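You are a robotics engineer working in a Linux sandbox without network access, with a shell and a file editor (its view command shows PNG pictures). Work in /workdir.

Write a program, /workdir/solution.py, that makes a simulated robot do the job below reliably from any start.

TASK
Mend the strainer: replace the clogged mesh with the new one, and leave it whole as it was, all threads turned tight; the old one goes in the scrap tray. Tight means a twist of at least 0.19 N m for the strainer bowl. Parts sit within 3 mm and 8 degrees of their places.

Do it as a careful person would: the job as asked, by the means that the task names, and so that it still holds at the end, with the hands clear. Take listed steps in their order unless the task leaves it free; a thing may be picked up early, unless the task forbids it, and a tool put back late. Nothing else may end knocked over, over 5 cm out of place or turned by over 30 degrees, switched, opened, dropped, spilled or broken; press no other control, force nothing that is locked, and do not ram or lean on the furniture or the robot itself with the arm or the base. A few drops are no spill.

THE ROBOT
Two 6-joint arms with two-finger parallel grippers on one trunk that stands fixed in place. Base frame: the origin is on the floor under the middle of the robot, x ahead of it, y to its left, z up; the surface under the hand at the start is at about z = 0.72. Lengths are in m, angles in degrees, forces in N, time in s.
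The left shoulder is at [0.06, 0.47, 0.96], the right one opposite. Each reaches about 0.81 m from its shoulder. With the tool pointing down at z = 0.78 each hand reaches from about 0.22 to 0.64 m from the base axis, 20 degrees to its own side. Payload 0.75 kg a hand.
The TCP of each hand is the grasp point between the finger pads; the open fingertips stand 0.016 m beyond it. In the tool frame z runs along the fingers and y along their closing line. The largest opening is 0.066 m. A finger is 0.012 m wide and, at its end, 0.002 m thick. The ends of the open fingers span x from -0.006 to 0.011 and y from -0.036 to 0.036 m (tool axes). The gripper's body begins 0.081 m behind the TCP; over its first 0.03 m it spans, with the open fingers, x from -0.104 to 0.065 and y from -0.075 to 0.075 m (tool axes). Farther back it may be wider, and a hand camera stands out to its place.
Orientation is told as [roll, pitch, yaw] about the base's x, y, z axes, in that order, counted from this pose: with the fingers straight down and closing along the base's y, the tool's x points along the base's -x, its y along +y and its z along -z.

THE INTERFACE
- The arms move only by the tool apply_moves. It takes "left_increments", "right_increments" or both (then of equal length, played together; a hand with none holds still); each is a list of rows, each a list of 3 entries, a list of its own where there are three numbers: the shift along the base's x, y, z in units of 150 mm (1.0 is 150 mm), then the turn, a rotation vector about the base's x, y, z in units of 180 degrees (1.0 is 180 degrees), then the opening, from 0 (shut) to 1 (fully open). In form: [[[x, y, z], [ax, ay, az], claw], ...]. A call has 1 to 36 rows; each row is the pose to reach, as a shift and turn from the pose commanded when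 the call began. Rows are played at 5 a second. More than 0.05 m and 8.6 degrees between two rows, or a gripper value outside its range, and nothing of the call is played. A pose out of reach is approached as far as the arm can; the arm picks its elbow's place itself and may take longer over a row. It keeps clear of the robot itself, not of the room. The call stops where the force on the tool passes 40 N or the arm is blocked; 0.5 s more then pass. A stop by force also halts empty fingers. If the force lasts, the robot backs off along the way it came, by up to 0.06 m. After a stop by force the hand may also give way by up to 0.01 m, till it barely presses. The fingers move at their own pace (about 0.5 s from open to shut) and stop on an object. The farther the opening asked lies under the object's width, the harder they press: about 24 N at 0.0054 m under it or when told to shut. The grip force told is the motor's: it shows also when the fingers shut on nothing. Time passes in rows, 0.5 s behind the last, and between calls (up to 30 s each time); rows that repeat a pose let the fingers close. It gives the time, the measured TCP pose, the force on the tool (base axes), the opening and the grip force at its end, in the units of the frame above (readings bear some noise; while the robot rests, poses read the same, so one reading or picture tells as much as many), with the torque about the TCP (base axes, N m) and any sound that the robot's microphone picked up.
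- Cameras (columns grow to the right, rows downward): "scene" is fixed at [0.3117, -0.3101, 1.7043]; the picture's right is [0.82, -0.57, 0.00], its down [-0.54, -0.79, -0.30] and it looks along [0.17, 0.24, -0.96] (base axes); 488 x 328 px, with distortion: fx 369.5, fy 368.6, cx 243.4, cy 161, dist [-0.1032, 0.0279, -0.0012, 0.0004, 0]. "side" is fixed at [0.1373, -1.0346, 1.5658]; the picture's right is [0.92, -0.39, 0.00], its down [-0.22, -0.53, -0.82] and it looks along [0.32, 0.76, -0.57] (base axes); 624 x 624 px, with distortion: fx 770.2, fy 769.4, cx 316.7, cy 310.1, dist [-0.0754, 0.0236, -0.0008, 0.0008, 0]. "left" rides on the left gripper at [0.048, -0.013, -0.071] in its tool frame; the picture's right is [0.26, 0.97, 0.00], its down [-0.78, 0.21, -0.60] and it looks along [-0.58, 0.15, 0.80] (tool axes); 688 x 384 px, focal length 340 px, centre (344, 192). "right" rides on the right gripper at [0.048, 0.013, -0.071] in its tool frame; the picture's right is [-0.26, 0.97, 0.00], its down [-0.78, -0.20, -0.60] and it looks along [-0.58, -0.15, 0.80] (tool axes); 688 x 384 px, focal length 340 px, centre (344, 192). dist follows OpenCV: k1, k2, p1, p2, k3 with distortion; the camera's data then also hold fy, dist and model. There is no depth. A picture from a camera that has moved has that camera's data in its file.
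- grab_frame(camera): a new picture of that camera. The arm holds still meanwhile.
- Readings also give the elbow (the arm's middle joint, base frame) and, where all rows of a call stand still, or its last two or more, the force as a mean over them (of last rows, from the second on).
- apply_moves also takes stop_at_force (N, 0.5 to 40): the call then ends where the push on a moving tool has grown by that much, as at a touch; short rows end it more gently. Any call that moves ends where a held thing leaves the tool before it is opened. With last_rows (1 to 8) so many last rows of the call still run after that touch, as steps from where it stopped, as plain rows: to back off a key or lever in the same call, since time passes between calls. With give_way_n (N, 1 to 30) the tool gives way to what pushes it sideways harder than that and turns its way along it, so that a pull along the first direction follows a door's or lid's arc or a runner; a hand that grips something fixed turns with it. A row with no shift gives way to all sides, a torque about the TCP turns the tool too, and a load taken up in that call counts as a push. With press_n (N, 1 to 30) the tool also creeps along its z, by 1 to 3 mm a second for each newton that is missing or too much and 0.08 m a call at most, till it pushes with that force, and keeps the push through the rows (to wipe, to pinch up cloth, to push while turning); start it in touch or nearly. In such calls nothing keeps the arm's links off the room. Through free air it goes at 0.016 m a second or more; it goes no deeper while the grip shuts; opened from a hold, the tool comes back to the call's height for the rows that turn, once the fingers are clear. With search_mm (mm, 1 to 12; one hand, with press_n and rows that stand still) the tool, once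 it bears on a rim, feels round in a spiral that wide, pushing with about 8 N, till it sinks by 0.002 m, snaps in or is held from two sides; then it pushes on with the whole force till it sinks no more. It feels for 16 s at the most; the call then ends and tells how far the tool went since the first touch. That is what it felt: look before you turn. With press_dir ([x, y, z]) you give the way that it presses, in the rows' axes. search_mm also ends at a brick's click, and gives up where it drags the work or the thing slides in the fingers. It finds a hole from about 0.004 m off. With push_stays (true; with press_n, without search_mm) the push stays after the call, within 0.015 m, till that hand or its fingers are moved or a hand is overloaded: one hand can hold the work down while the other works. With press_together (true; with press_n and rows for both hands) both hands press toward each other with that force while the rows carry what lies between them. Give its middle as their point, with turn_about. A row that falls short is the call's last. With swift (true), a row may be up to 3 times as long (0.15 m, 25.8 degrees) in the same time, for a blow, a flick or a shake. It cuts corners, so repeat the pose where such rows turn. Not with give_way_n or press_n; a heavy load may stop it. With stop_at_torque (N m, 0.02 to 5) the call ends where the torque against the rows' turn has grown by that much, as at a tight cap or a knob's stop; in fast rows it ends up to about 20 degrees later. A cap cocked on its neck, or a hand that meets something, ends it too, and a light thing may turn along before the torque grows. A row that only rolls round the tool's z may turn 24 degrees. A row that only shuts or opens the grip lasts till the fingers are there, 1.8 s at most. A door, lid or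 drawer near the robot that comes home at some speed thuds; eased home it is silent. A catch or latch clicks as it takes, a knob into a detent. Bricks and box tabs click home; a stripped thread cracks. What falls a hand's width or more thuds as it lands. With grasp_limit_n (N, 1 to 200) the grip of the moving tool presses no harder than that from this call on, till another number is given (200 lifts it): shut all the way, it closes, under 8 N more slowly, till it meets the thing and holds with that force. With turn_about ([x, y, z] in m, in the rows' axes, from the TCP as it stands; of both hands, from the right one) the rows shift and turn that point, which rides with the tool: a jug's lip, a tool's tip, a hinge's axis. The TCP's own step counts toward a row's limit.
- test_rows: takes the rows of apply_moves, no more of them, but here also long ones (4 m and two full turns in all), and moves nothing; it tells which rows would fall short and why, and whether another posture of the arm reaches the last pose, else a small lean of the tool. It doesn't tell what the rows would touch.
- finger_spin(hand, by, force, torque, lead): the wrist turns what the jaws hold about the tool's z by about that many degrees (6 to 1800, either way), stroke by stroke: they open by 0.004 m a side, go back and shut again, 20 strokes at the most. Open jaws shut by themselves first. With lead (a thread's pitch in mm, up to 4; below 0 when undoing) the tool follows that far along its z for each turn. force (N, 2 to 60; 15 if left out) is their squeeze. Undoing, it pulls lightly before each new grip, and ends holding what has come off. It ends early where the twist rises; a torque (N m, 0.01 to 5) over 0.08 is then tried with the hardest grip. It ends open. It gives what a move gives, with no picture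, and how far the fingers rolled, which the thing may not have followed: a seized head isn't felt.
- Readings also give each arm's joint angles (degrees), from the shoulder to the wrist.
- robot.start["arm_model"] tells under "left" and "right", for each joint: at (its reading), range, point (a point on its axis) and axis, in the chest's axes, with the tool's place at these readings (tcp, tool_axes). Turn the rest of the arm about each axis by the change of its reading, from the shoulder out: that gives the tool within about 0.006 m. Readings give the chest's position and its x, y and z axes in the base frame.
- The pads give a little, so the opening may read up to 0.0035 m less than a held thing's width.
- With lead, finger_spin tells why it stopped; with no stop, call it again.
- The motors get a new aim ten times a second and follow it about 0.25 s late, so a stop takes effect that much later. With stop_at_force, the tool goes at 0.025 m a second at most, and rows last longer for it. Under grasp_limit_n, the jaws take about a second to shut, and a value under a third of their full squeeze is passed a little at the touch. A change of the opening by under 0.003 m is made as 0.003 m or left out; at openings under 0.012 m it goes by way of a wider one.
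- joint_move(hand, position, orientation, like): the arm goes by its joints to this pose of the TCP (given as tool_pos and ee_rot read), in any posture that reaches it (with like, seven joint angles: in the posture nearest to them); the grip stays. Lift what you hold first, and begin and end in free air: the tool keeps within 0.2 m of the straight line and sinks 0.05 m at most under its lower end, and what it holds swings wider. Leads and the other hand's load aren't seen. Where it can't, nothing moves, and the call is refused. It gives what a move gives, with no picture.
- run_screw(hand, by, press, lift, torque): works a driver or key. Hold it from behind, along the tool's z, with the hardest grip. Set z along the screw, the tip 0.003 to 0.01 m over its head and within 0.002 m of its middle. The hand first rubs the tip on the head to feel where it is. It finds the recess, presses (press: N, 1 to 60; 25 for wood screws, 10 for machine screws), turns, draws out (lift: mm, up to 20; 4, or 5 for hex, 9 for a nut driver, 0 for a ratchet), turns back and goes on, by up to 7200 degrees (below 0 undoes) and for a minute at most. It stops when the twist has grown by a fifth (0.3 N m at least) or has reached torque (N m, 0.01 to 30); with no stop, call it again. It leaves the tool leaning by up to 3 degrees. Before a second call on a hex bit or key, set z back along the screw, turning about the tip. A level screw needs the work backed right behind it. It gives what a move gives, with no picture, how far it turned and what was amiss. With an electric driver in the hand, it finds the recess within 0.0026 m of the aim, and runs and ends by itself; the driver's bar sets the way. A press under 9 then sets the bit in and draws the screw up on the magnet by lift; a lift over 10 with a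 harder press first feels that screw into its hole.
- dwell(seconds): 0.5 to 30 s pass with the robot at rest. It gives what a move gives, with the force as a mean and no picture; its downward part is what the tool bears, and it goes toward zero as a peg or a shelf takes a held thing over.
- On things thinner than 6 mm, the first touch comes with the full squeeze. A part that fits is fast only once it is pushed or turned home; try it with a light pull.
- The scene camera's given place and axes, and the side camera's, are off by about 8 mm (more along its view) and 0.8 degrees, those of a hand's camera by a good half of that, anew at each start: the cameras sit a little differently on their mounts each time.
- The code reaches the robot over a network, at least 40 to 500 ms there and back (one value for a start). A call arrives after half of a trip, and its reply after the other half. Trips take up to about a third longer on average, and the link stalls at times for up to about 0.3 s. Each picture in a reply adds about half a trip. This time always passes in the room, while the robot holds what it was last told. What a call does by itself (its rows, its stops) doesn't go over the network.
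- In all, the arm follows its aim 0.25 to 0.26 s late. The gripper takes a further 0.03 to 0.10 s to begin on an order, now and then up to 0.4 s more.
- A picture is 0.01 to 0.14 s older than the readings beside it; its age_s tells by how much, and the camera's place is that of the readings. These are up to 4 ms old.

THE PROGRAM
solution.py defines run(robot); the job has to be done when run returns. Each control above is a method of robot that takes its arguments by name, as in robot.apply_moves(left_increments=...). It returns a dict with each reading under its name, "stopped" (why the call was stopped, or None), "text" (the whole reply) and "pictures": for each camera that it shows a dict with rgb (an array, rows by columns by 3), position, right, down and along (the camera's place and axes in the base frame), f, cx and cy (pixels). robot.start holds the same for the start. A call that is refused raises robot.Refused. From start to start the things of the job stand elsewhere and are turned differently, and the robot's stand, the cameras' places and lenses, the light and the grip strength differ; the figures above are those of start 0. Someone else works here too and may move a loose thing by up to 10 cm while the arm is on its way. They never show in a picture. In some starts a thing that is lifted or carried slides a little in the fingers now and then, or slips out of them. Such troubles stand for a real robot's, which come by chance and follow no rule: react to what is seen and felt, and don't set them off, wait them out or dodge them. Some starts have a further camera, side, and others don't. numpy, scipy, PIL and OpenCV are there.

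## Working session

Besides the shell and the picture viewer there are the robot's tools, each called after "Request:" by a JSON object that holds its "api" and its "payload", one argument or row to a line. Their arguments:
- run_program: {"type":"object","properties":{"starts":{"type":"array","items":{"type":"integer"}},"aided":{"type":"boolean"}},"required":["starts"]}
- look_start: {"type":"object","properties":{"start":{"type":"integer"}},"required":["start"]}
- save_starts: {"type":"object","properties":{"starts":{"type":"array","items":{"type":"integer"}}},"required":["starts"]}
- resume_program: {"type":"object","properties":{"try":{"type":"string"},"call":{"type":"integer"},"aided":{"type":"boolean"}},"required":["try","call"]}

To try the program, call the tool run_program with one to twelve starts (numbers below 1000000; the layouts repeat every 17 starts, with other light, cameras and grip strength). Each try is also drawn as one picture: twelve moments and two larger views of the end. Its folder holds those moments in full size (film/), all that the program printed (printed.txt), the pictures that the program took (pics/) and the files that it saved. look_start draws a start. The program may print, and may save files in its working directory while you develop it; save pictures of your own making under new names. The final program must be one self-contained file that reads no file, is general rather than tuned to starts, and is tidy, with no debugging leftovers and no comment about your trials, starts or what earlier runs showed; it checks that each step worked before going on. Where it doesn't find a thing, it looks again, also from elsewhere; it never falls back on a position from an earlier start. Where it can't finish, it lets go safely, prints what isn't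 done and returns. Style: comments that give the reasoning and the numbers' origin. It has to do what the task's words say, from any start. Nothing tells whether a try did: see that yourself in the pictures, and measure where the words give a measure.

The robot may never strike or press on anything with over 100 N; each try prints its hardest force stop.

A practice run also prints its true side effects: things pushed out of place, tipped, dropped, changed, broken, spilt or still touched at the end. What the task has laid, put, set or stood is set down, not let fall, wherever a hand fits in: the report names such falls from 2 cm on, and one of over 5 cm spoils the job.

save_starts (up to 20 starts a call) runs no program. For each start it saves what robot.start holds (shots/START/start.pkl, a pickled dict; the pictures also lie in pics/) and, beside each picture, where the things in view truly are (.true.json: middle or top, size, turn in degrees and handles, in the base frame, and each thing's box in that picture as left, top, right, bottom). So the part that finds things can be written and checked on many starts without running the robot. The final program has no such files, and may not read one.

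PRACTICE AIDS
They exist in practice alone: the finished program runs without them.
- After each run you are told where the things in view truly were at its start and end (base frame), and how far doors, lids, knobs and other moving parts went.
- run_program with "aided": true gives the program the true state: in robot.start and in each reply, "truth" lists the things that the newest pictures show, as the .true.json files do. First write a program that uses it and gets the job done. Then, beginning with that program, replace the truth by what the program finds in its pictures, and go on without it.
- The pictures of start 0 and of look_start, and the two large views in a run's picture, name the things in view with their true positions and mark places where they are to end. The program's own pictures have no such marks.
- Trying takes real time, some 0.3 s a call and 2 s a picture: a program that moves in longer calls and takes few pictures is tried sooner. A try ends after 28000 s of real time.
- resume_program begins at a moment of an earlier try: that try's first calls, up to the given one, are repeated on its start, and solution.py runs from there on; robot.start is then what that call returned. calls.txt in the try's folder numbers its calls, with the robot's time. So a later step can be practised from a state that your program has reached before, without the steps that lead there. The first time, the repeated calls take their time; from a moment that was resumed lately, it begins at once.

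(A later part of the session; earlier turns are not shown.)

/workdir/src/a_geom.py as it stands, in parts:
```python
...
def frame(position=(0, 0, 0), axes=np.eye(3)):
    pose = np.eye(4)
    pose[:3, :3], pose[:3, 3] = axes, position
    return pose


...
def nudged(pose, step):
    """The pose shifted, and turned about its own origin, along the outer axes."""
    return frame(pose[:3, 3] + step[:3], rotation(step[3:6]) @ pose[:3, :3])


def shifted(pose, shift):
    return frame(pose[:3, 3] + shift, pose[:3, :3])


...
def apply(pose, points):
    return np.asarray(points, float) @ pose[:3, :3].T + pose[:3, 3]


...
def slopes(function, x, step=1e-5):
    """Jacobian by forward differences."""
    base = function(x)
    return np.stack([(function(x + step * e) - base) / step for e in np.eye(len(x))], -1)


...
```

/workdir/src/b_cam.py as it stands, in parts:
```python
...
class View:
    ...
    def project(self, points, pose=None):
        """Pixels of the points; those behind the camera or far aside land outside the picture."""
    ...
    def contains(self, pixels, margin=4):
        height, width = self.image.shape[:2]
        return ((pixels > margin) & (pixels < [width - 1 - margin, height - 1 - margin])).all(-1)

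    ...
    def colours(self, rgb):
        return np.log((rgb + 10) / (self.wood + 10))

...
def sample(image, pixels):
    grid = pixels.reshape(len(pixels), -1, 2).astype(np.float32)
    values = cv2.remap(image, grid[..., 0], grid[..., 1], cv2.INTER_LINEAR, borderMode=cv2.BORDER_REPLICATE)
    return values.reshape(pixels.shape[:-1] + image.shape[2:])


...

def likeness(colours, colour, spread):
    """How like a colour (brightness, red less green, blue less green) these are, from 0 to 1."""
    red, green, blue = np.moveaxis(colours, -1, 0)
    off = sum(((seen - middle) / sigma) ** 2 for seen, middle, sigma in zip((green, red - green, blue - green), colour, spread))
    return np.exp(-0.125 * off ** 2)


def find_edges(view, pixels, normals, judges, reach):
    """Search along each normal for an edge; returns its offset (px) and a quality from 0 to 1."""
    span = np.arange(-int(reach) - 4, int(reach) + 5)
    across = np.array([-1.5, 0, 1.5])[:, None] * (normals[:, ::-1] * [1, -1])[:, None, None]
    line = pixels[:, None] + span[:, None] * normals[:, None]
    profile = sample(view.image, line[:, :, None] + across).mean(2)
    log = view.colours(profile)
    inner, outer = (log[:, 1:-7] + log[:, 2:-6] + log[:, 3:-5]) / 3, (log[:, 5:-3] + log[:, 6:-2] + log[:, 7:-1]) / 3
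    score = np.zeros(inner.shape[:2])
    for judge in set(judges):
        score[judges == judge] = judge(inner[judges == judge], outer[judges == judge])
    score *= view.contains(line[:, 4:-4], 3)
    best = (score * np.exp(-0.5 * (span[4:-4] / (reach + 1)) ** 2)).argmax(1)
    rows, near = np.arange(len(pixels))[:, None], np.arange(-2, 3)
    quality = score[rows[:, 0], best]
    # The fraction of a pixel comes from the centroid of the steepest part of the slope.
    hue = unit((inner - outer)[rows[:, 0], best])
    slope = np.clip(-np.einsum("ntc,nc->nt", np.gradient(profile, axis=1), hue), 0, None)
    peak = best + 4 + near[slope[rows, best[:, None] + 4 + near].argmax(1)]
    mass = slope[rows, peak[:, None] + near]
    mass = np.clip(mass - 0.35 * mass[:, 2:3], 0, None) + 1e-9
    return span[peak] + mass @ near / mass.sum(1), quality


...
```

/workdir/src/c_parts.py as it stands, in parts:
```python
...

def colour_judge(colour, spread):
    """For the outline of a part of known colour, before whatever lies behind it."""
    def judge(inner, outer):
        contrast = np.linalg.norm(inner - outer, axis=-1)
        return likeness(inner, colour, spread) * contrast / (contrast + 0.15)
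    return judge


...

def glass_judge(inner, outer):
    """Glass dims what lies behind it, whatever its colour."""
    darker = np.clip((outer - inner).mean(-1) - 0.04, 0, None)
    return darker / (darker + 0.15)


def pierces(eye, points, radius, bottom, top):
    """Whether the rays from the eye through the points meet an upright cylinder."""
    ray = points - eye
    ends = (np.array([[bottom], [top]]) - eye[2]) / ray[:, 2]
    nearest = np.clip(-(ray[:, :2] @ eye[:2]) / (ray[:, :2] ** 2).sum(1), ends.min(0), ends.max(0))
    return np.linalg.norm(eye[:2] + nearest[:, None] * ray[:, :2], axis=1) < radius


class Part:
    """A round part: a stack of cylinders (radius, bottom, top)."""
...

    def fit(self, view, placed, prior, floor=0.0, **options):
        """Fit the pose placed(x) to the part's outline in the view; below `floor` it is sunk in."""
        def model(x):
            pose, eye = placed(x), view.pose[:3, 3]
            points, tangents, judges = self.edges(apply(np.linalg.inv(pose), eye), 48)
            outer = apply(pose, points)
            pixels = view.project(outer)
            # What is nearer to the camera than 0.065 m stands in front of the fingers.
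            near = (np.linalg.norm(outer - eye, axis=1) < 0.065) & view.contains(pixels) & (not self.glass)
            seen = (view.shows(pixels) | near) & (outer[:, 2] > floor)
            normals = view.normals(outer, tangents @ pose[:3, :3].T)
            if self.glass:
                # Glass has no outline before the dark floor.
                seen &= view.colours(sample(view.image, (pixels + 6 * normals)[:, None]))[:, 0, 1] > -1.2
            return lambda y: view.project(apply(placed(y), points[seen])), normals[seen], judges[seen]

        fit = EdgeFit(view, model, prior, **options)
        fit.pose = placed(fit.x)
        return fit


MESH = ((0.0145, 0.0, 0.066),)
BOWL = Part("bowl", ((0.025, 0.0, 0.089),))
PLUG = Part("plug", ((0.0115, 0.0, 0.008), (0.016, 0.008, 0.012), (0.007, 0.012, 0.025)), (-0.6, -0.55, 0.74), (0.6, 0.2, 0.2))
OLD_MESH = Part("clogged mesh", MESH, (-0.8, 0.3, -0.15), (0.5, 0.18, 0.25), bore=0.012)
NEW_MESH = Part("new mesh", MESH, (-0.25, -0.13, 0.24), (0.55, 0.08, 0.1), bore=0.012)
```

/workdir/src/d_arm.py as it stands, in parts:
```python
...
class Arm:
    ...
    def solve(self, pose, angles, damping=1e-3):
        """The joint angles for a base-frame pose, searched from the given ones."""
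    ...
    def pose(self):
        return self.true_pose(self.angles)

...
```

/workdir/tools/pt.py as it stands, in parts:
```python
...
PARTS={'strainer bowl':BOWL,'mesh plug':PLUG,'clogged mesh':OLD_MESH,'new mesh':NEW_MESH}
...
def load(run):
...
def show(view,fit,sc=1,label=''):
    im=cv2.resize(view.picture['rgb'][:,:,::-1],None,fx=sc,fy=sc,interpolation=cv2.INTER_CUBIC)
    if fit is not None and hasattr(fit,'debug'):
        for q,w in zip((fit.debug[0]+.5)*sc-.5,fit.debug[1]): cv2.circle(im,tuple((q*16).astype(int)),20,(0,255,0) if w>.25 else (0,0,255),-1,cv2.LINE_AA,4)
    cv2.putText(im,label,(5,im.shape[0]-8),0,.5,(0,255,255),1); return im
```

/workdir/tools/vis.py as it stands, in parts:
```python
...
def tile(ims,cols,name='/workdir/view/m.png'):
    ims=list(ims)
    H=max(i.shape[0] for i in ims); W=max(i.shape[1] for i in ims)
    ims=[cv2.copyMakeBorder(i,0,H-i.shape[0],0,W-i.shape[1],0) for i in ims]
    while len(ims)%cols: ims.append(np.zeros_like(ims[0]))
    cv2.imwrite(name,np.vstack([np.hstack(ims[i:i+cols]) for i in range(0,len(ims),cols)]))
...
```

View /workdir/view/m.png

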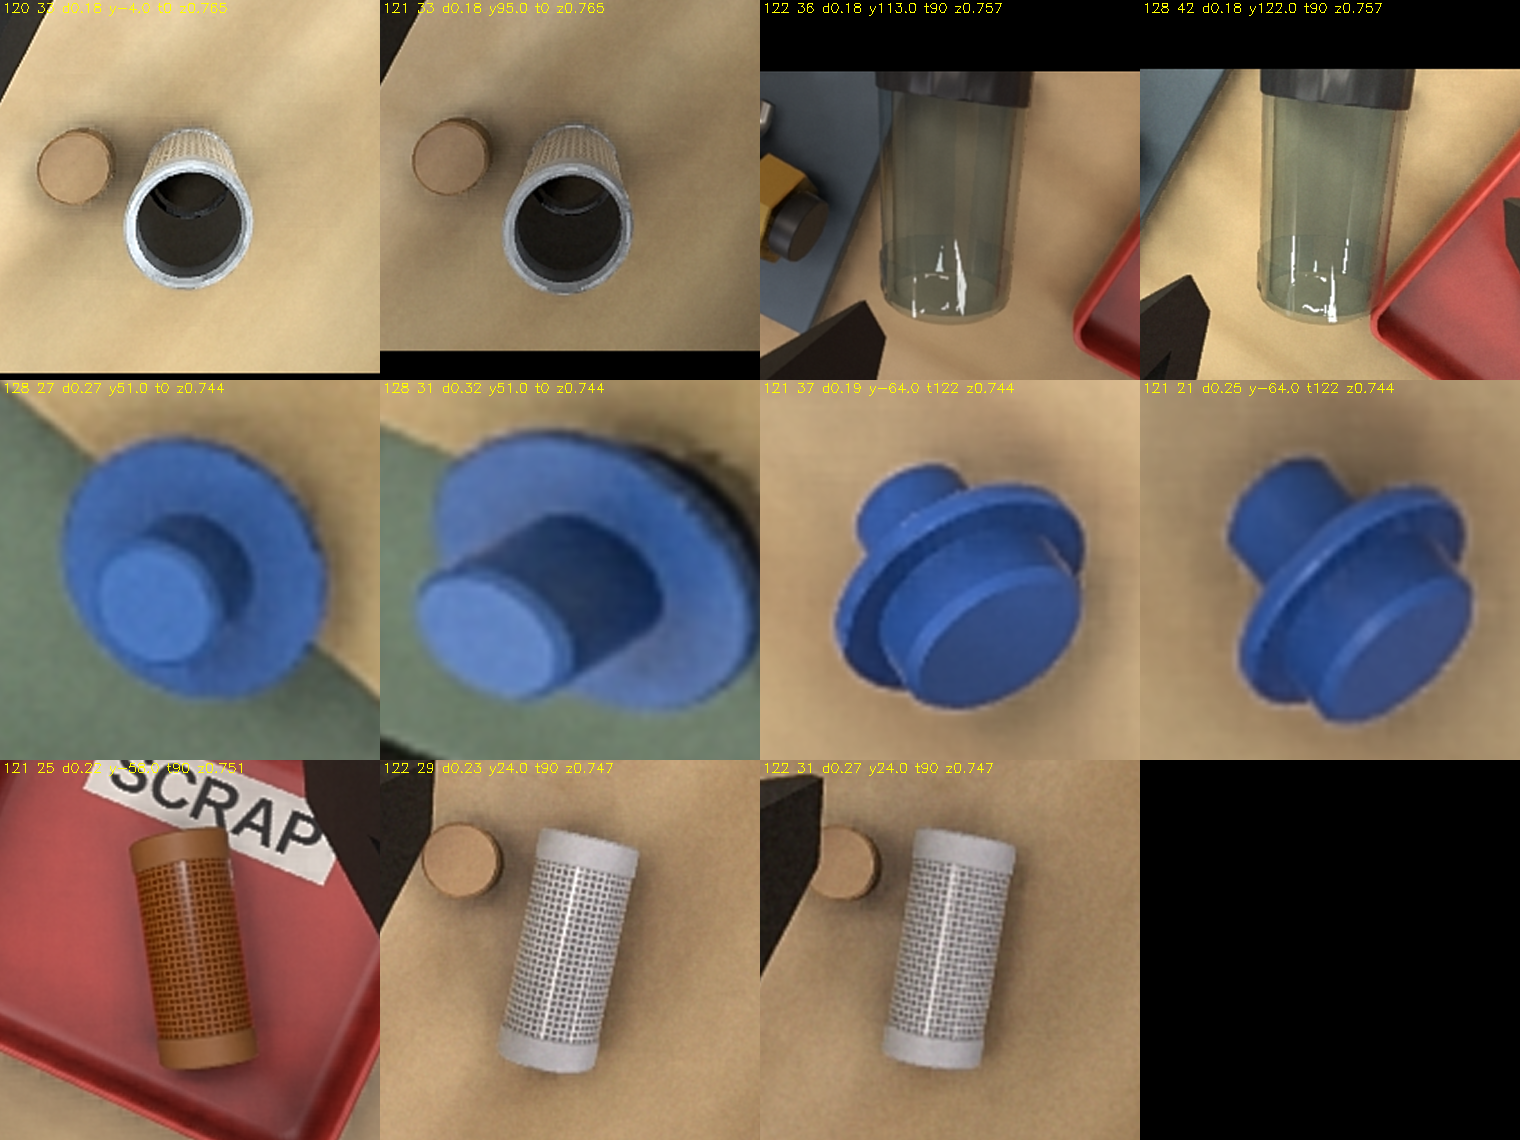

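```bash
cd /workdir; python3 - <<'E'
s=open('src/b_cam.py').read()
a=s.index('def find_edges')
s=s[:a]+'''class Profiles:
    """How well each place along the normals, up to `reach` px either way, suits its edge."""

    def __init__(self, view, pixels, normals, judges, reach):
        self.reach = int(reach)
        span = np.arange(-self.reach - 4, self.reach + 5)
        across = np.array([-1.5, 0, 1.5])[:, None] * (normals[:, ::-1] * [1, -1])[:, None, None]
        line = pixels[:, None] + span[:, None] * normals[:, None]
        self.rgb = sample(view.image, line[:, :, None] + across).mean(2)
        log = view.colours(self.rgb)
        inner, outer = (log[:, 1:-7] + log[:, 2:-6] + log[:, 3:-5]) / 3, (log[:, 5:-3] + log[:, 6:-2] + log[:, 7:-1]) / 3
        self.steps, self.score = inner - outer, np.zeros(inner.shape[:2], np.float32)
        for judge in set(judges):
            self.score[judges == judge] = judge(inner[judges == judge], outer[judges == judge])
        self.score *= view.contains(line[:, 4:-4], 3)

    def likeliest(self, jacobian, stiffness, x):
        """The change of x that puts most edges in place, by a random search that narrows down."""
        random, pool = np.random.default_rng(0), np.zeros((1, len(x)))
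        rows, slack = np.arange(len(jacobian)), self.reach / 3
        while slack > 1:
            width = 2 * int(slack / 2) + 1
            soft = cv2.blur(cv2.dilate(np.minimum(self.score, 0.7), np.ones((1, width))), (width, 1))
            spread = np.linalg.inv(stiffness + jacobian.T @ jacobian / (len(rows) * 2 * slack ** 2))
            trials = np.vstack([pool, pool[random.integers(len(pool), size=1500)]
                                + random.normal(size=(1500, len(x))) @ np.linalg.cholesky(spread).T])
            at = np.clip(np.round(trials @ jacobian.T).astype(int) + self.reach, 0, 2 * self.reach)
            merit = soft[rows, at].mean(1) - 0.002 * (((x + trials) @ stiffness) * (x + trials)).sum(1)
            pool, slack = trials[np.argsort(-merit)[:50]], slack / 1.5
        return pool[0]

    def edges(self):
        """The offset (px) of the best edge on each normal, and its quality from 0 to 1."""
        span = np.arange(-self.reach, self.reach + 1)
        best = (self.score * np.exp(-0.5 * (span / (self.reach + 1)) ** 2)).argmax(1)
        rows, near = np.arange(len(best)), np.arange(-2, 3)
        # The fraction of a pixel comes from the centroid of the steepest part of the slope.
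        slope = np.clip(-np.einsum("ntc,nc->nt", np.gradient(self.rgb, axis=1), self.steps[rows, best]), 0, None)
        peak = best + near[slope[rows[:, None], best[:, None] + 4 + near].argmax(1)]
        mass = slope[rows[:, None], peak[:, None] + 4 + near]
        mass = np.clip(mass - 0.35 * mass[:, 2:3], 0, None) + 1e-9
        return peak - self.reach + mass @ near / mass.sum(1), self.score[rows, best]


class EdgeFit:
    """Fits the parameters x of a model to a picture's edges, under a Gaussian prior about 0.

    model(x) gives the edges that can be seen at x: a function from the parameters to their
    pixels, their outward normals and their judges. They are sought 3.5 times as far as the
    prior leaves them in doubt, and count as good to `grain` pixels. `share` tells what part
    of them was found in the end.
    """

    def __init__(self, view, model, prior, grain=1.0):
        prior = np.diag(np.square(prior)) if np.ndim(prior) == 1 else prior
        stiffness = np.linalg.inv(prior)
        self.x, self.covariance, reach, rounds = np.zeros(len(prior)), prior, None, 3
        while rounds:
            pixels, normals, judges = model(self.x)
            self.sought, self.hits, self.share = len(judges), 0, 0.0
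            if self.sought < 8:
                return
            jacobian = slopes(lambda y: (pixels(y) * normals).sum(1), self.x)
            if reach is None:
                reach = min(120, 3.5 * np.sqrt(np.percentile(((jacobian @ prior) * jacobian).sum(1), 90)))
            profiles = Profiles(view, pixels(self.x), normals, judges, max(reach, 3 * grain))
            if reach > 4 * grain:
                self.x, reach = self.x + profiles.likeliest(jacobian, stiffness, self.x), reach / 4
                continue
            offset, quality = profiles.edges()
            trust, change = np.clip((quality - 0.15) / 0.35, 0, 1), np.zeros(len(prior))
            for scale in grain * np.array([3, 2, 1.5, 1, 1]):
                weight = trust / (1 + ((jacobian @ change - offset) / scale) ** 2) ** 2
                information = jacobian.T @ (jacobian * weight[:, None]) / grain ** 2 + stiffness
                change = np.linalg.solve(information, jacobian.T @ (weight * offset) / grain ** 2 - stiffness @ self.x)
            self.debug = pixels(self.x + change), weight
            self.x, self.covariance = self.x + change, np.linalg.inv(information)
            self.hits = int((weight > 0.25).sum())
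            self.share, rounds = self.hits / self.sought, rounds - 1


'''
open('src/b_cam.py','w').write(s)
s=open('src/c_parts.py').read()
s=s.replace('''        fit = EdgeFit(view, model, prior, **options)
''','''        # Facets and chamfers make an outline unsure by 0.3 mm, which nearby is more than a pixel.
        top = apply(placed(np.zeros(len(prior))), UP * self.height)
        fit = EdgeFit(view, model, prior, max(1.0, 0.0003 * view.focal[0] / np.linalg.norm(top - view.pose[:3, 3])))
''').replace(", floor=0.0, **options):",", floor=0.0):")
open('src/c_parts.py','w').write(s)
E
cat > /tmp/t3.py <<'E'
import sys; sys.path.insert(0,'/workdir/tools')
from pt import *
from scipy.optimize import least_squares
name=sys.argv[1]; part=PARTS[name]
VV=[]
for run in ['023_start4','024_start101','024_start104','024_start107','022_start0']:
  for v in load(run):
    if v.get('part')!=name: continue
    t=v['truth'][name]
    if t['tilt']>2: continue
    f=np.array(t['centre'])-v['S']-UP*part.height/2
    if v['held'] is None and abs(f[2]-.732)<.002: f[2]=.732
    if name=='strainer bowl' and v['tag'].startswith('stroke') and v['i']%3: continue
    VV.append((v,f))
def build(p):
    p=np.array(p)/1e3
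    if name=='strainer bowl': return Part(name,((p[0],0,.012),(p[1],.012,p[2])))
    if name=='mesh plug': q=Part(name,((.0115,0,p[1]),(p[0],p[1],p[2]),(p[3],p[2],.025)),(0,0,0),(1,1,1)); q.judge=part.judge; return q
    q=Part(name,((p[0],0,.008),(p[1],.008,.058),(p[0],.058,p[2])),(0,0,0),(1,1,1),bore=p[3]); q.judge=part.judge; q.bore_judge=part.bore_judge; return q
p={'strainer bowl':[25,24,89],'mesh plug':[15.7,8.3,10.8,6.8]}.get(name,[14.4,13.9,65.7,11.8]); p=np.array(p,float)
def cost(p):
    q=build(p); c=[]
    for v,f in VV:
        fit=q.fit(v['view'],lambda x:frame(f+x),[.0006]*3,floor=NECK_Z if np.hypot(*f[:2])<.02 else 0)
        if fit.sought>8: c.append(fit.debug[1].mean()-.01*((fit.x/.001)**2).sum())
    return np.mean(c)
best=cost(p); print(len(VV),best)
for st in (.4,.2,.1):
    for rep in range(2):
        for i in range(len(p)):
            for sg in (1,-1):
                while True:
                    p2=p.copy(); p2[i]+=sg*st; c=cost(p2)
                    if c>best: p,best=p2,c
                    else: break
print(name,p,best)
E
(python3 /tmp/t3.py 'strainer bowl'; python3 /tmp/t3.py 'clogged mesh') & (python3 /tmp/t3.py 'mesh plug'; python3 /tmp/t3.py 'new mesh'); wait
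```

```text
80 0.8247190410970889
mesh plug [15.9  9.1 10.8  7. ] 0.8587181081410442
144 0.4421150949983014
strainer bowl [24.8 24.4 88.2] 0.5028882236573586
48 0.8091338250955028
new mesh [14.4 12.7 65.8 11.8] 0.8123081049266184
30 0.6934534725336446
clogged mesh [14.5 14.  64.9 11.8] 0.7057866157295176
```

```bash
cd /workdir; python3 - <<'E'
s=open('src/c_parts.py').read()
s=s.replace("MESH = ((0.0145, 0.0, 0.066),)","MESH = ((0.0144, 0.0, 0.0658),)").replace("((0.025, 0.0, 0.089),)","((0.0245, 0.0, 0.0884),)").replace("((0.0115, 0.0, 0.008), (0.016, 0.008, 0.012), (0.007, 0.012, 0.025))","((0.0115, 0.0, 0.0087), (0.0159, 0.0087, 0.0108), (0.007, 0.0108, 0.025))").replace("bore=0.012","bore=0.0118")
open('src/c_parts.py','w').write(s)
E
cat > /tmp/t1.py <<'E'
import sys; sys.path.insert(0,'/workdir/tools')
from pt import *
import collections
D=collections.defaultdict(list); bad=[]
rng=np.random.default_rng(0)
for run in ['022_start0','023_start4','024_start101','024_start104','024_start107']:
  for v in load(run):
    if 'part' not in v: continue
    part=PARTS[v['part']]; t=v['truth'][v['part']]; g=v['tag'].split()[0]
    if t['tilt']>3 or g in('stop','lost'): continue
    f=np.array(t['centre'])-v['S']-UP*t['size'][2]/2
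    fl=NECK_Z if np.hypot(*f[:2])<.02 else 0
    g={'far':'over','after':'over','released':'around','stroke':'around','turned':'around','tight':'around'}.get(g,g); g='held' if v['held'] is not None else g
    if g=='held':
        T=v['tool']; p0=frame(f+rng.normal(0,.001,3)*[1,1,0]+UP*rng.uniform(-.003,.015))
        fit=part.fit(v['view'],lambda x:nudged(p0,x),[.0015,.0015,.008,.01,.01,1e-4],floor=fl)
    else:
        p0=frame(f+rng.normal(0,.003,3)*[1,1,.7])
        fit=part.fit(v['view'],lambda x:shifted(p0,x),[.004,.004,.003],floor=fl)
    k=(v['part'],g,'S' if fl else 'B')
    if fit.sought<8: continue
    D[k].append(np.r_[(fit.pose[:3,3]-f)*1e3,fit.share,fit.sought])
    e=np.abs(D[k][-1][:3])
    if e[:2].max()>2.5 or e[2]>4: bad.append(show(v['view'],fit,.62,f"{run[-3:]} {v['i']} {D[k][-1][:4]}"))
for k in sorted(D):
    a=np.array(D[k]); print(*k,len(a),'med',np.median(a,0)[:3].round(1),'max',np.abs(a[:,:3]).max(0).round(1),'share %.2f %.2f'%(a[:,3].min(),np.median(a[:,3])),int(a[:,4].min()))
print(len(bad))
if bad: vis.tile(bad[::len(bad)//12+1],4)
E
time python3 /tmp/t1.py | sed -e 's/  */ /g'
```

```text
clogged mesh around B 4 med [ 0.3 -1.3 -0.2] max [0.6 2.1 0.8] share 0.70 0.70 134
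clogged mesh around S 4 med [ 0.3 -0.4 -0.2] max [1.4 0.5 0.3] share 0.77 0.82 110
clogged mesh held B 8 med [-0.3 -1.2 -0.2] max [1.5 1.8 1.5] share 0.67 0.87 85
clogged mesh held S 8 med [ 0.2 -0.8 -0. ] max [1.3 2.3 1.7] share 0.77 0.90 56
clogged mesh over B 4 med [-0.1 -1.7 -0.8] max [2.5 2.2 2.1] share 0.73 0.78 120
clogged mesh over S 8 med [ 0.2 -1. -0.2] max [1.5 1.4 0.6] share 0.75 0.82 93
mesh plug around B 8 med [-0.1 -1.7 0.5] max [0.4 2.1 0.9] share 1.00 1.00 48
mesh plug around S 8 med [-0.2 -1.1 0.6] max [1.2 2.1 0.9] share 0.94 0.96 48
mesh plug held B 16 med [-0.4 -1.5 -0.4] max [1.1 2.2 1. ] share 1.00 1.00 25
mesh plug held S 24 med [-0. -1.4 0.3] max [1.4 2.2 0.8] share 0.90 0.97 25
mesh plug over B 12 med [-0.3 -1.5 0.2] max [1.1 2.8 1. ] share 1.00 1.00 36
mesh plug over S 12 med [-0.1 -1.1 0.5] max [1.2 2. 0.7] share 0.85 0.93 48
new mesh around B 4 med [-0.4 0.3 -0.2] max [2.5 0.6 0.6] share 0.75 0.90 96
new mesh around S 4 med [ 0.7 -0.4 0. ] max [1.9 0.8 0.1] share 0.89 0.92 96
new mesh held B 8 med [-0.3 0.4 -0.3] max [2.2 1. 1.5] share 0.45 0.89 68
new mesh held S 20 med [ 0.4 -0.3 0.1] max [1.8 1.3 0.6] share 0.85 0.94 63
new mesh over B 8 med [-0.5 0.2 -1.2] max [2.1 0.8 2.7] share 0.86 0.89 96
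new mesh over S 4 med [ 0.5 -0.4 -0.3] max [1.7 0.9 0.6] share 0.91 0.95 91
strainer bowl around B 10 med [ 0.2 -0.9 -0.5] max [1.1 5.8 8.7] share 0.50 0.68 20
strainer bowl around S 66 med [ 0.5 -0.6 -2.6] max [2.8 5.2 7. ] share 0.33 0.64 37
strainer bowl held B 16 med [ 0.6 -0.9 6.7] max [ 2.9 1.8 12.3] share 0.71 0.88 40
strainer bowl held S 25 med [ 0.7 0.2 -1.2] max [ 1.8 1.3 14.4] share 0.61 0.76 35
strainer bowl over B 12 med [ 0.4 -0.7 0.5] max [0.9 1.5 1.6] share 0.73 0.89 43
strainer bowl over S 43 med [-1.9 -0.6 -0.5] max [4.2 2.2 2.2] share 0.40 0.69 30
52
real	0m7.542s
user	0m9.893s
sys	0m0.487s
```

View /workdir/view/m.png

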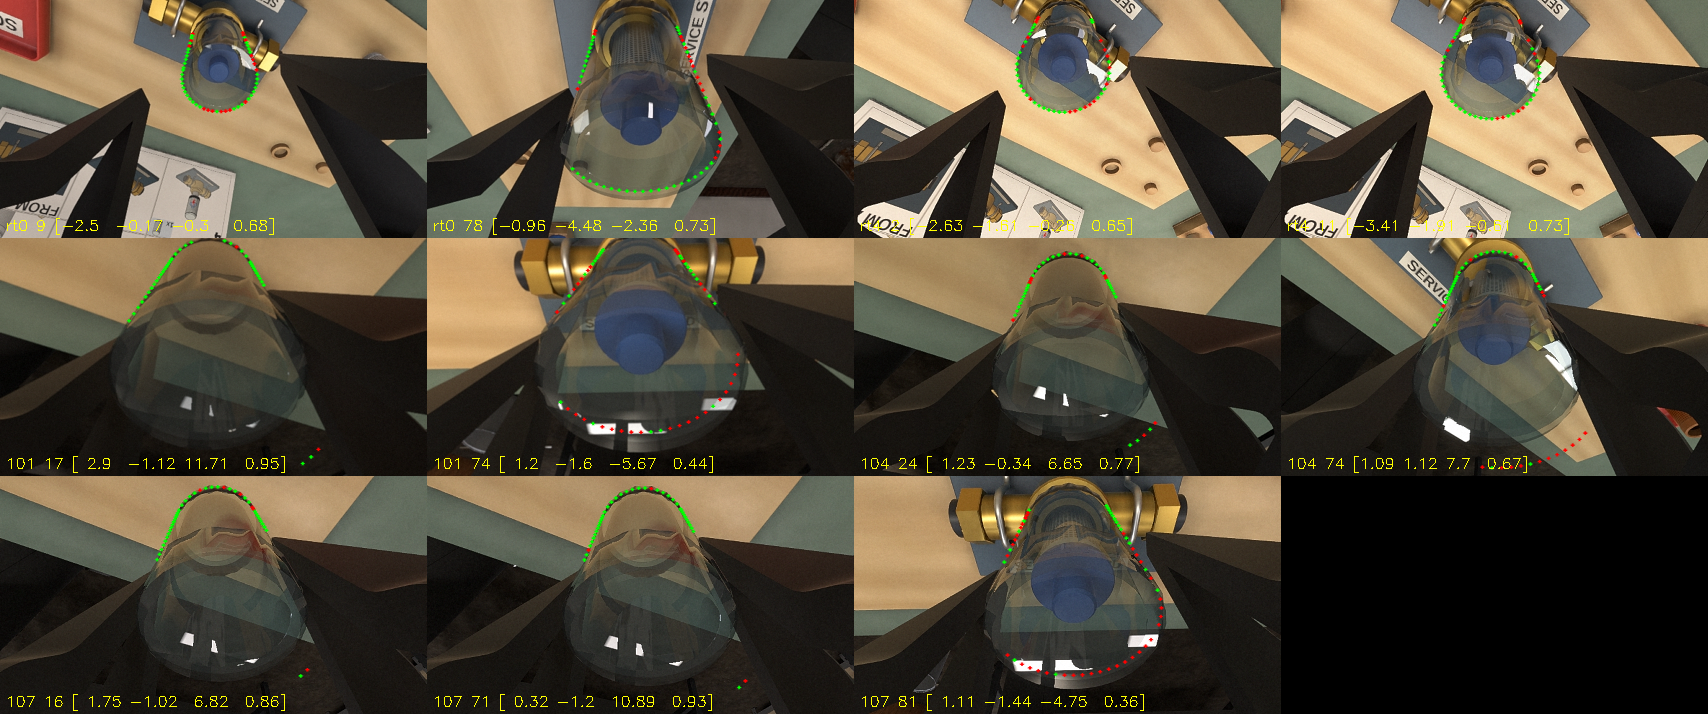

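```bash
cd /workdir; cat > /tmp/t4.py <<'E'
import sys; sys.path.insert(0,'/workdir/tools')
from pt import *
ims=[]
for run,ii in (('024_start101',(17,66)),('024_start104',(24,)),('024_start107',(16,)),('022_start0',None),('023_start4',None)):
    V=load(run)
    if ii is None: ii=[v['i'] for v in V if v['tag']=='carried strainer bowl'][-1:]
    for i in ii:
        im=V[i]['picture']['rgb'][:,:,::-1].astype(np.float32)
        im=np.clip((np.log(im+10)-np.log(18))/np.log(160/18)*255,0,255).astype(np.uint8); ims.append(im[:,100:600].copy())
vis.tile(ims,3)
E
python3 /tmp/t4.py
```

```text
(no output)
```

View /workdir/view/m.png

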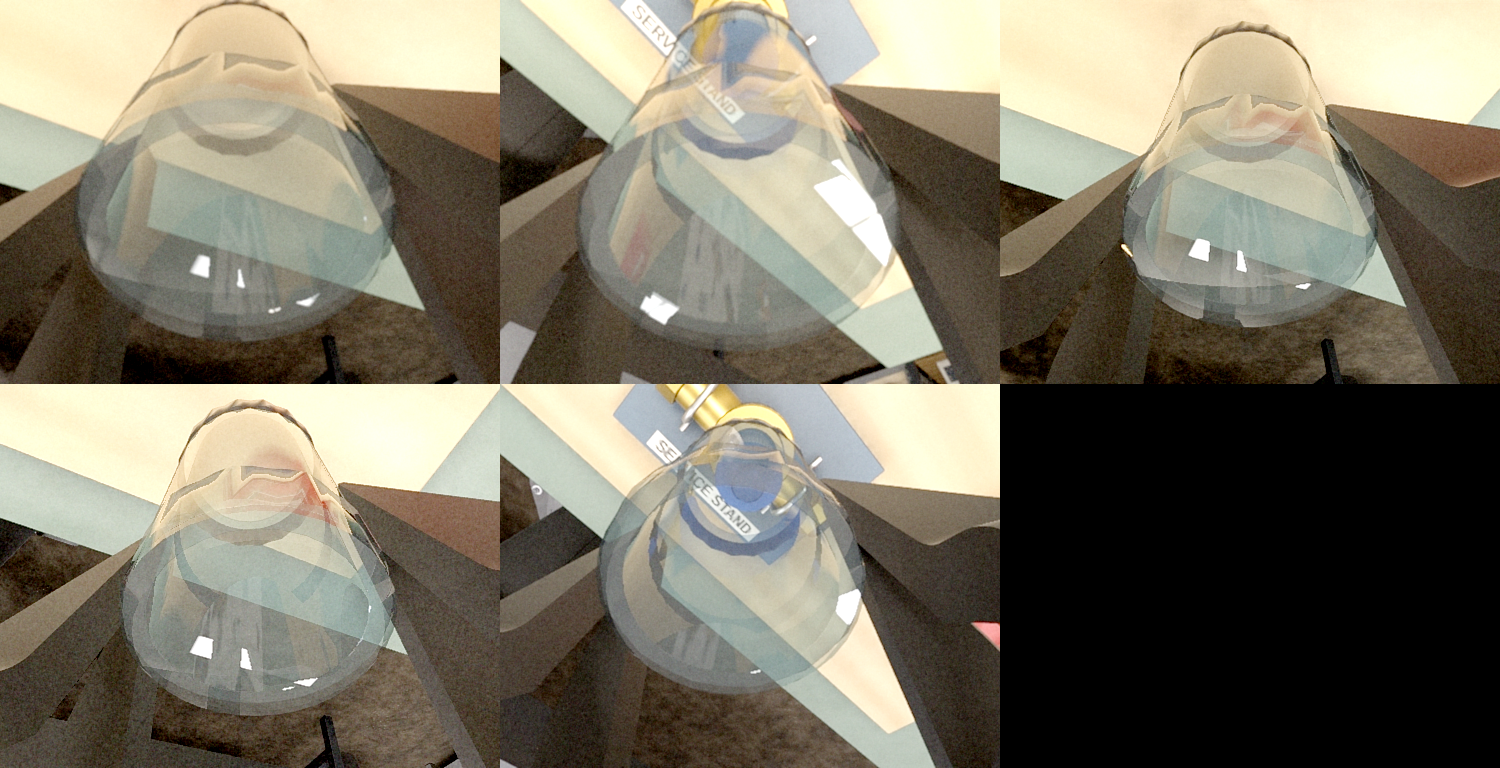

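```bash
cd /workdir; python3 - <<'E'
s=open('src/b_cam.py').read()
s=s.replace('''            jacobian = slopes(lambda y: (pixels(y) * normals).sum(1), self.x)
''','''            jacobian = slopes(lambda y: (pixels(y) * normals).sum(1) / grain, self.x)
''').replace('''            profiles = Profiles(view, pixels(self.x), normals, judges, max(reach, 3 * grain))
            if reach > 4 * grain:''','''            profiles = Profiles(view, pixels(self.x), grain * normals, judges, max(reach, 3))
            if reach > 4:''').replace("for scale in grain * np.array([3, 2, 1.5, 1, 1]):","for scale in (3, 2, 1.5, 1, 1):").replace(" / grain ** 2","")
s=s.replace("np.array([-1.5, 0, 1.5])[:, None]","np.arange(-2, 3)[:, None]")
open('src/b_cam.py','w').write(s)
E
cat > /tmp/t5.py <<'E'
import sys; sys.path.insert(0,'/workdir/tools')
from pt import *
I=[];O=[]
for run in ['022_start0','023_start4','024_start101','024_start104','024_start107']:
  for v in load(run):
    if v.get('part')!='strainer bowl': continue
    t=v['truth'][v['part']]; view=v['view']
    if t['tilt']>1: continue
    f=np.array(t['centre'])-v['S']-UP*t['size'][2]/2
    fit=BOWL.fit(view,lambda x:frame(f+x),[.0007]*3)
    P,Tn,_=BOWL.edges(view.pose[:3,3]-fit.pose[:3,3],48); k=P[:,2]>.05; P=P[k]+fit.pose[:3,3]; px=view.project(P); n=view.normals(P,Tn[k]); ok=view.contains(px,15)
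    g=.0014*340/np.linalg.norm(P-view.pose[:3,3],axis=1)[:,None]; im=cv2.GaussianBlur(view.image,(0,0),1.2)
    if ok.any(): I+=list(view.colours(sample(im,(px-g*n)[ok][:,None])[:,0])); O+=list(view.colours(sample(im,(px+g*n)[ok][:,None])[:,0]))
I,O=np.array(I),np.array(O); F=lambda l:np.c_[l[:,1],l[:,0]-l[:,1],l[:,2]-l[:,1]]
I,O=F(I),F(O)
for lo,hi in((-3,-1.8),(-1.8,-1.5),(-1.5,-1.2),(-1.2,-.9),(-.9,-.6),(-.6,-.3),(-.3,-.1),(-.1,.5)):
    k=(O[:,0]>lo)&(O[:,0]<hi); print(lo,hi,k.sum(),'out',np.median(O[k],0),'step25',np.percentile((I-O)[k],25,0),'step50',np.median((I-O)[k],0),'step75',np.percentile((I-O)[k],75,0))
E
python3 /tmp/t5.py
```

```text
-3 -1.8 154 out [-1.9  -0.1   0.21] step25 [ 0.56 -0.09  0.03] step50 [ 0.8  -0.06  0.06] step75 [ 1.2  -0.03  0.09]
-1.8 -1.5 761 out [-1.59 -0.07  0.18] step25 [ 0.27 -0.11  0.04] step50 [ 0.43 -0.09  0.07] step75 [ 0.64 -0.06  0.1 ]
-1.5 -1.2 1375 out [-1.37 -0.06  0.15] step25 [ 0.21 -0.12  0.03] step50 [ 0.34 -0.09  0.07] step75 [ 0.57 -0.06  0.09]
-1.2 -0.9 620 out [-1.1   0.01  0.09] step25 [ 0.14 -0.13  0.02] step50 [ 0.27 -0.09  0.06] step75 [ 0.5  -0.05  0.1 ]
-0.9 -0.6 518 out [-0.71 -0.12  0.22] step25 [-0.15 -0.12 -0.12] step50 [ 0.01 -0.01 -0.03] step75 [0.16 0.07 0.1 ]
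-0.6 -0.3 1076 out [-0.42 -0.23  0.2 ] step25 [-0.36 -0.06 -0.08] step50 [-0.23 -0.03  0.  ] step75 [-0.04  0.06  0.06]
-0.3 -0.1 781 out [-0.17 -0.04  0.08] step25 [-0.51 -0.16 -0.02] step50 [-0.31 -0.05  0.04] step75 [-0.11 -0.    0.13]
-0.1 0.5 2886 out [ 0.04 -0.01  0.01] step25 [-0.6  -0.15  0.03] step50 [-0.42 -0.11  0.07] step75 [-0.22 -0.05  0.11]
```

```bash
cd /workdir; python3 - <<'E'
s=open('src/c_parts.py').read()
a=s.index('def glass_judge'); b=s.index('def pierces')
s=s[:a]+'''def glass_judge(inner, outer):
    """Glass draws what lies behind it toward its own grey-green, be that brighter or darker."""
    nearer = np.sqrt(colour_gap(outer, *GLASS)) - np.sqrt(colour_gap(inner, *GLASS))
    return np.clip(nearer - 0.03, 0, None) / (np.abs(nearer) + 0.1)


'''+s[b:]
s=s.replace("def colour_judge","GLASS = (-0.75, -0.2, 0.22), (1.0, 0.5, 0.5)\n\n\ndef colour_judge",1)
s=s.replace(" & (not self.glass)","")
a=s.index("            if self.glass:"); b=s.index("            return lambda y")
s=s[:a]+s[b:]
open('src/c_parts.py','w').write(s)
s=open('src/b_cam.py').read()
a=s.index('def likeness'); b=s.index('class Profiles')
s=s[:a]+'''def colour_gap(colours, colour, spread):
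    """Their squared distance from a colour (brightness, red less green, blue less green)."""
    red, green, blue = np.moveaxis(colours, -1, 0)
    return sum(((seen - middle) / unit) ** 2 for seen, middle, unit in zip((green, red - green, blue - green), colour, spread))


def likeness(colours, colour, spread):
    return np.exp(-0.125 * colour_gap(colours, colour, spread) ** 2)


'''+s[b:]
open('src/b_cam.py','w').write(s)
E
python3 /tmp/t1.py | sed -e 's/  */ /g'
```

```text
clogged mesh around B 4 med [ 0.4 -1.3 -0.2] max [0.5 2.1 0.8] share 0.66 0.69 134
clogged mesh around S 4 med [ 0.4 -0.4 -0.2] max [1.4 0.5 0.3] share 0.77 0.80 110
clogged mesh held B 8 med [ 0.2 -1.3 -0.1] max [1.2 1.8 0.4] share 0.60 0.80 85
clogged mesh held S 8 med [ 0.2 -0.9 -0.2] max [1.4 3.5 1.7] share 0.72 0.88 56
clogged mesh over B 4 med [-0.1 -1.7 -0.8] max [2.5 2.2 2.1] share 0.73 0.78 120
clogged mesh over S 8 med [ 0.3 -1. -0.2] max [1.4 1.4 0.6] share 0.76 0.83 93
mesh plug around B 8 med [-0.1 -1.7 0.5] max [0.4 2.1 0.9] share 1.00 1.00 48
mesh plug around S 8 med [-0.2 -1.1 0.5] max [1.2 2.1 0.9] share 0.87 0.97 48
mesh plug held B 16 med [-0.4 -1.5 -0.5] max [1.2 2.3 1.1] share 1.00 1.00 25
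mesh plug held S 24 med [-0. -1.4 0.3] max [1.4 2.2 0.9] share 0.79 0.97 25
mesh plug over B 12 med [-0.3 -1.5 0.2] max [1.1 2.8 1. ] share 0.98 1.00 36
mesh plug over S 12 med [-0.1 -1.1 0.5] max [1.2 2. 0.8] share 0.88 0.94 48
new mesh around B 4 med [-0.4 0.2 -0.4] max [2.5 0.7 0.9] share 0.70 0.87 96
new mesh around S 4 med [ 0.7 -0.4 -0.1] max [1.9 0.8 0.1] share 0.87 0.91 96
new mesh held B 8 med [-0.2 0.4 -0.3] max [2.2 0.9 1.8] share 0.47 0.86 68
new mesh held S 20 med [ 0.3 -0.3 0. ] max [1.8 1.2 0.5] share 0.82 0.91 63
new mesh over B 8 med [-0.5 0.2 -1.3] max [2.1 0.8 2.9] share 0.85 0.89 96
new mesh over S 4 med [ 0.5 -0.4 -0.4] max [1.7 0.9 0.7] share 0.91 0.95 91
strainer bowl around B 10 med [ 0.1 -0.8 -0.3] max [1.1 5.9 2.5] share 0.37 0.53 19
strainer bowl around S 66 med [ 0.4 -0.5 -2.4] max [7.7 5.6 5.3] share 0.39 0.59 40
strainer bowl held B 16 med [ 0.6 -1. -1. ] max [2.6 1.7 3.6] share 0.46 0.65 63
strainer bowl held S 25 med [ 0.3 0.1 -1. ] max [1.8 2.5 5.8] share 0.39 0.59 38
strainer bowl over B 12 med [ 0.5 -0.7 0.5] max [0.9 1.5 1.8] share 0.72 0.89 43
strainer bowl over S 43 med [-1.9 -0.6 -0.5] max [3.4 2.2 1.9] share 0.55 0.67 31
33
```

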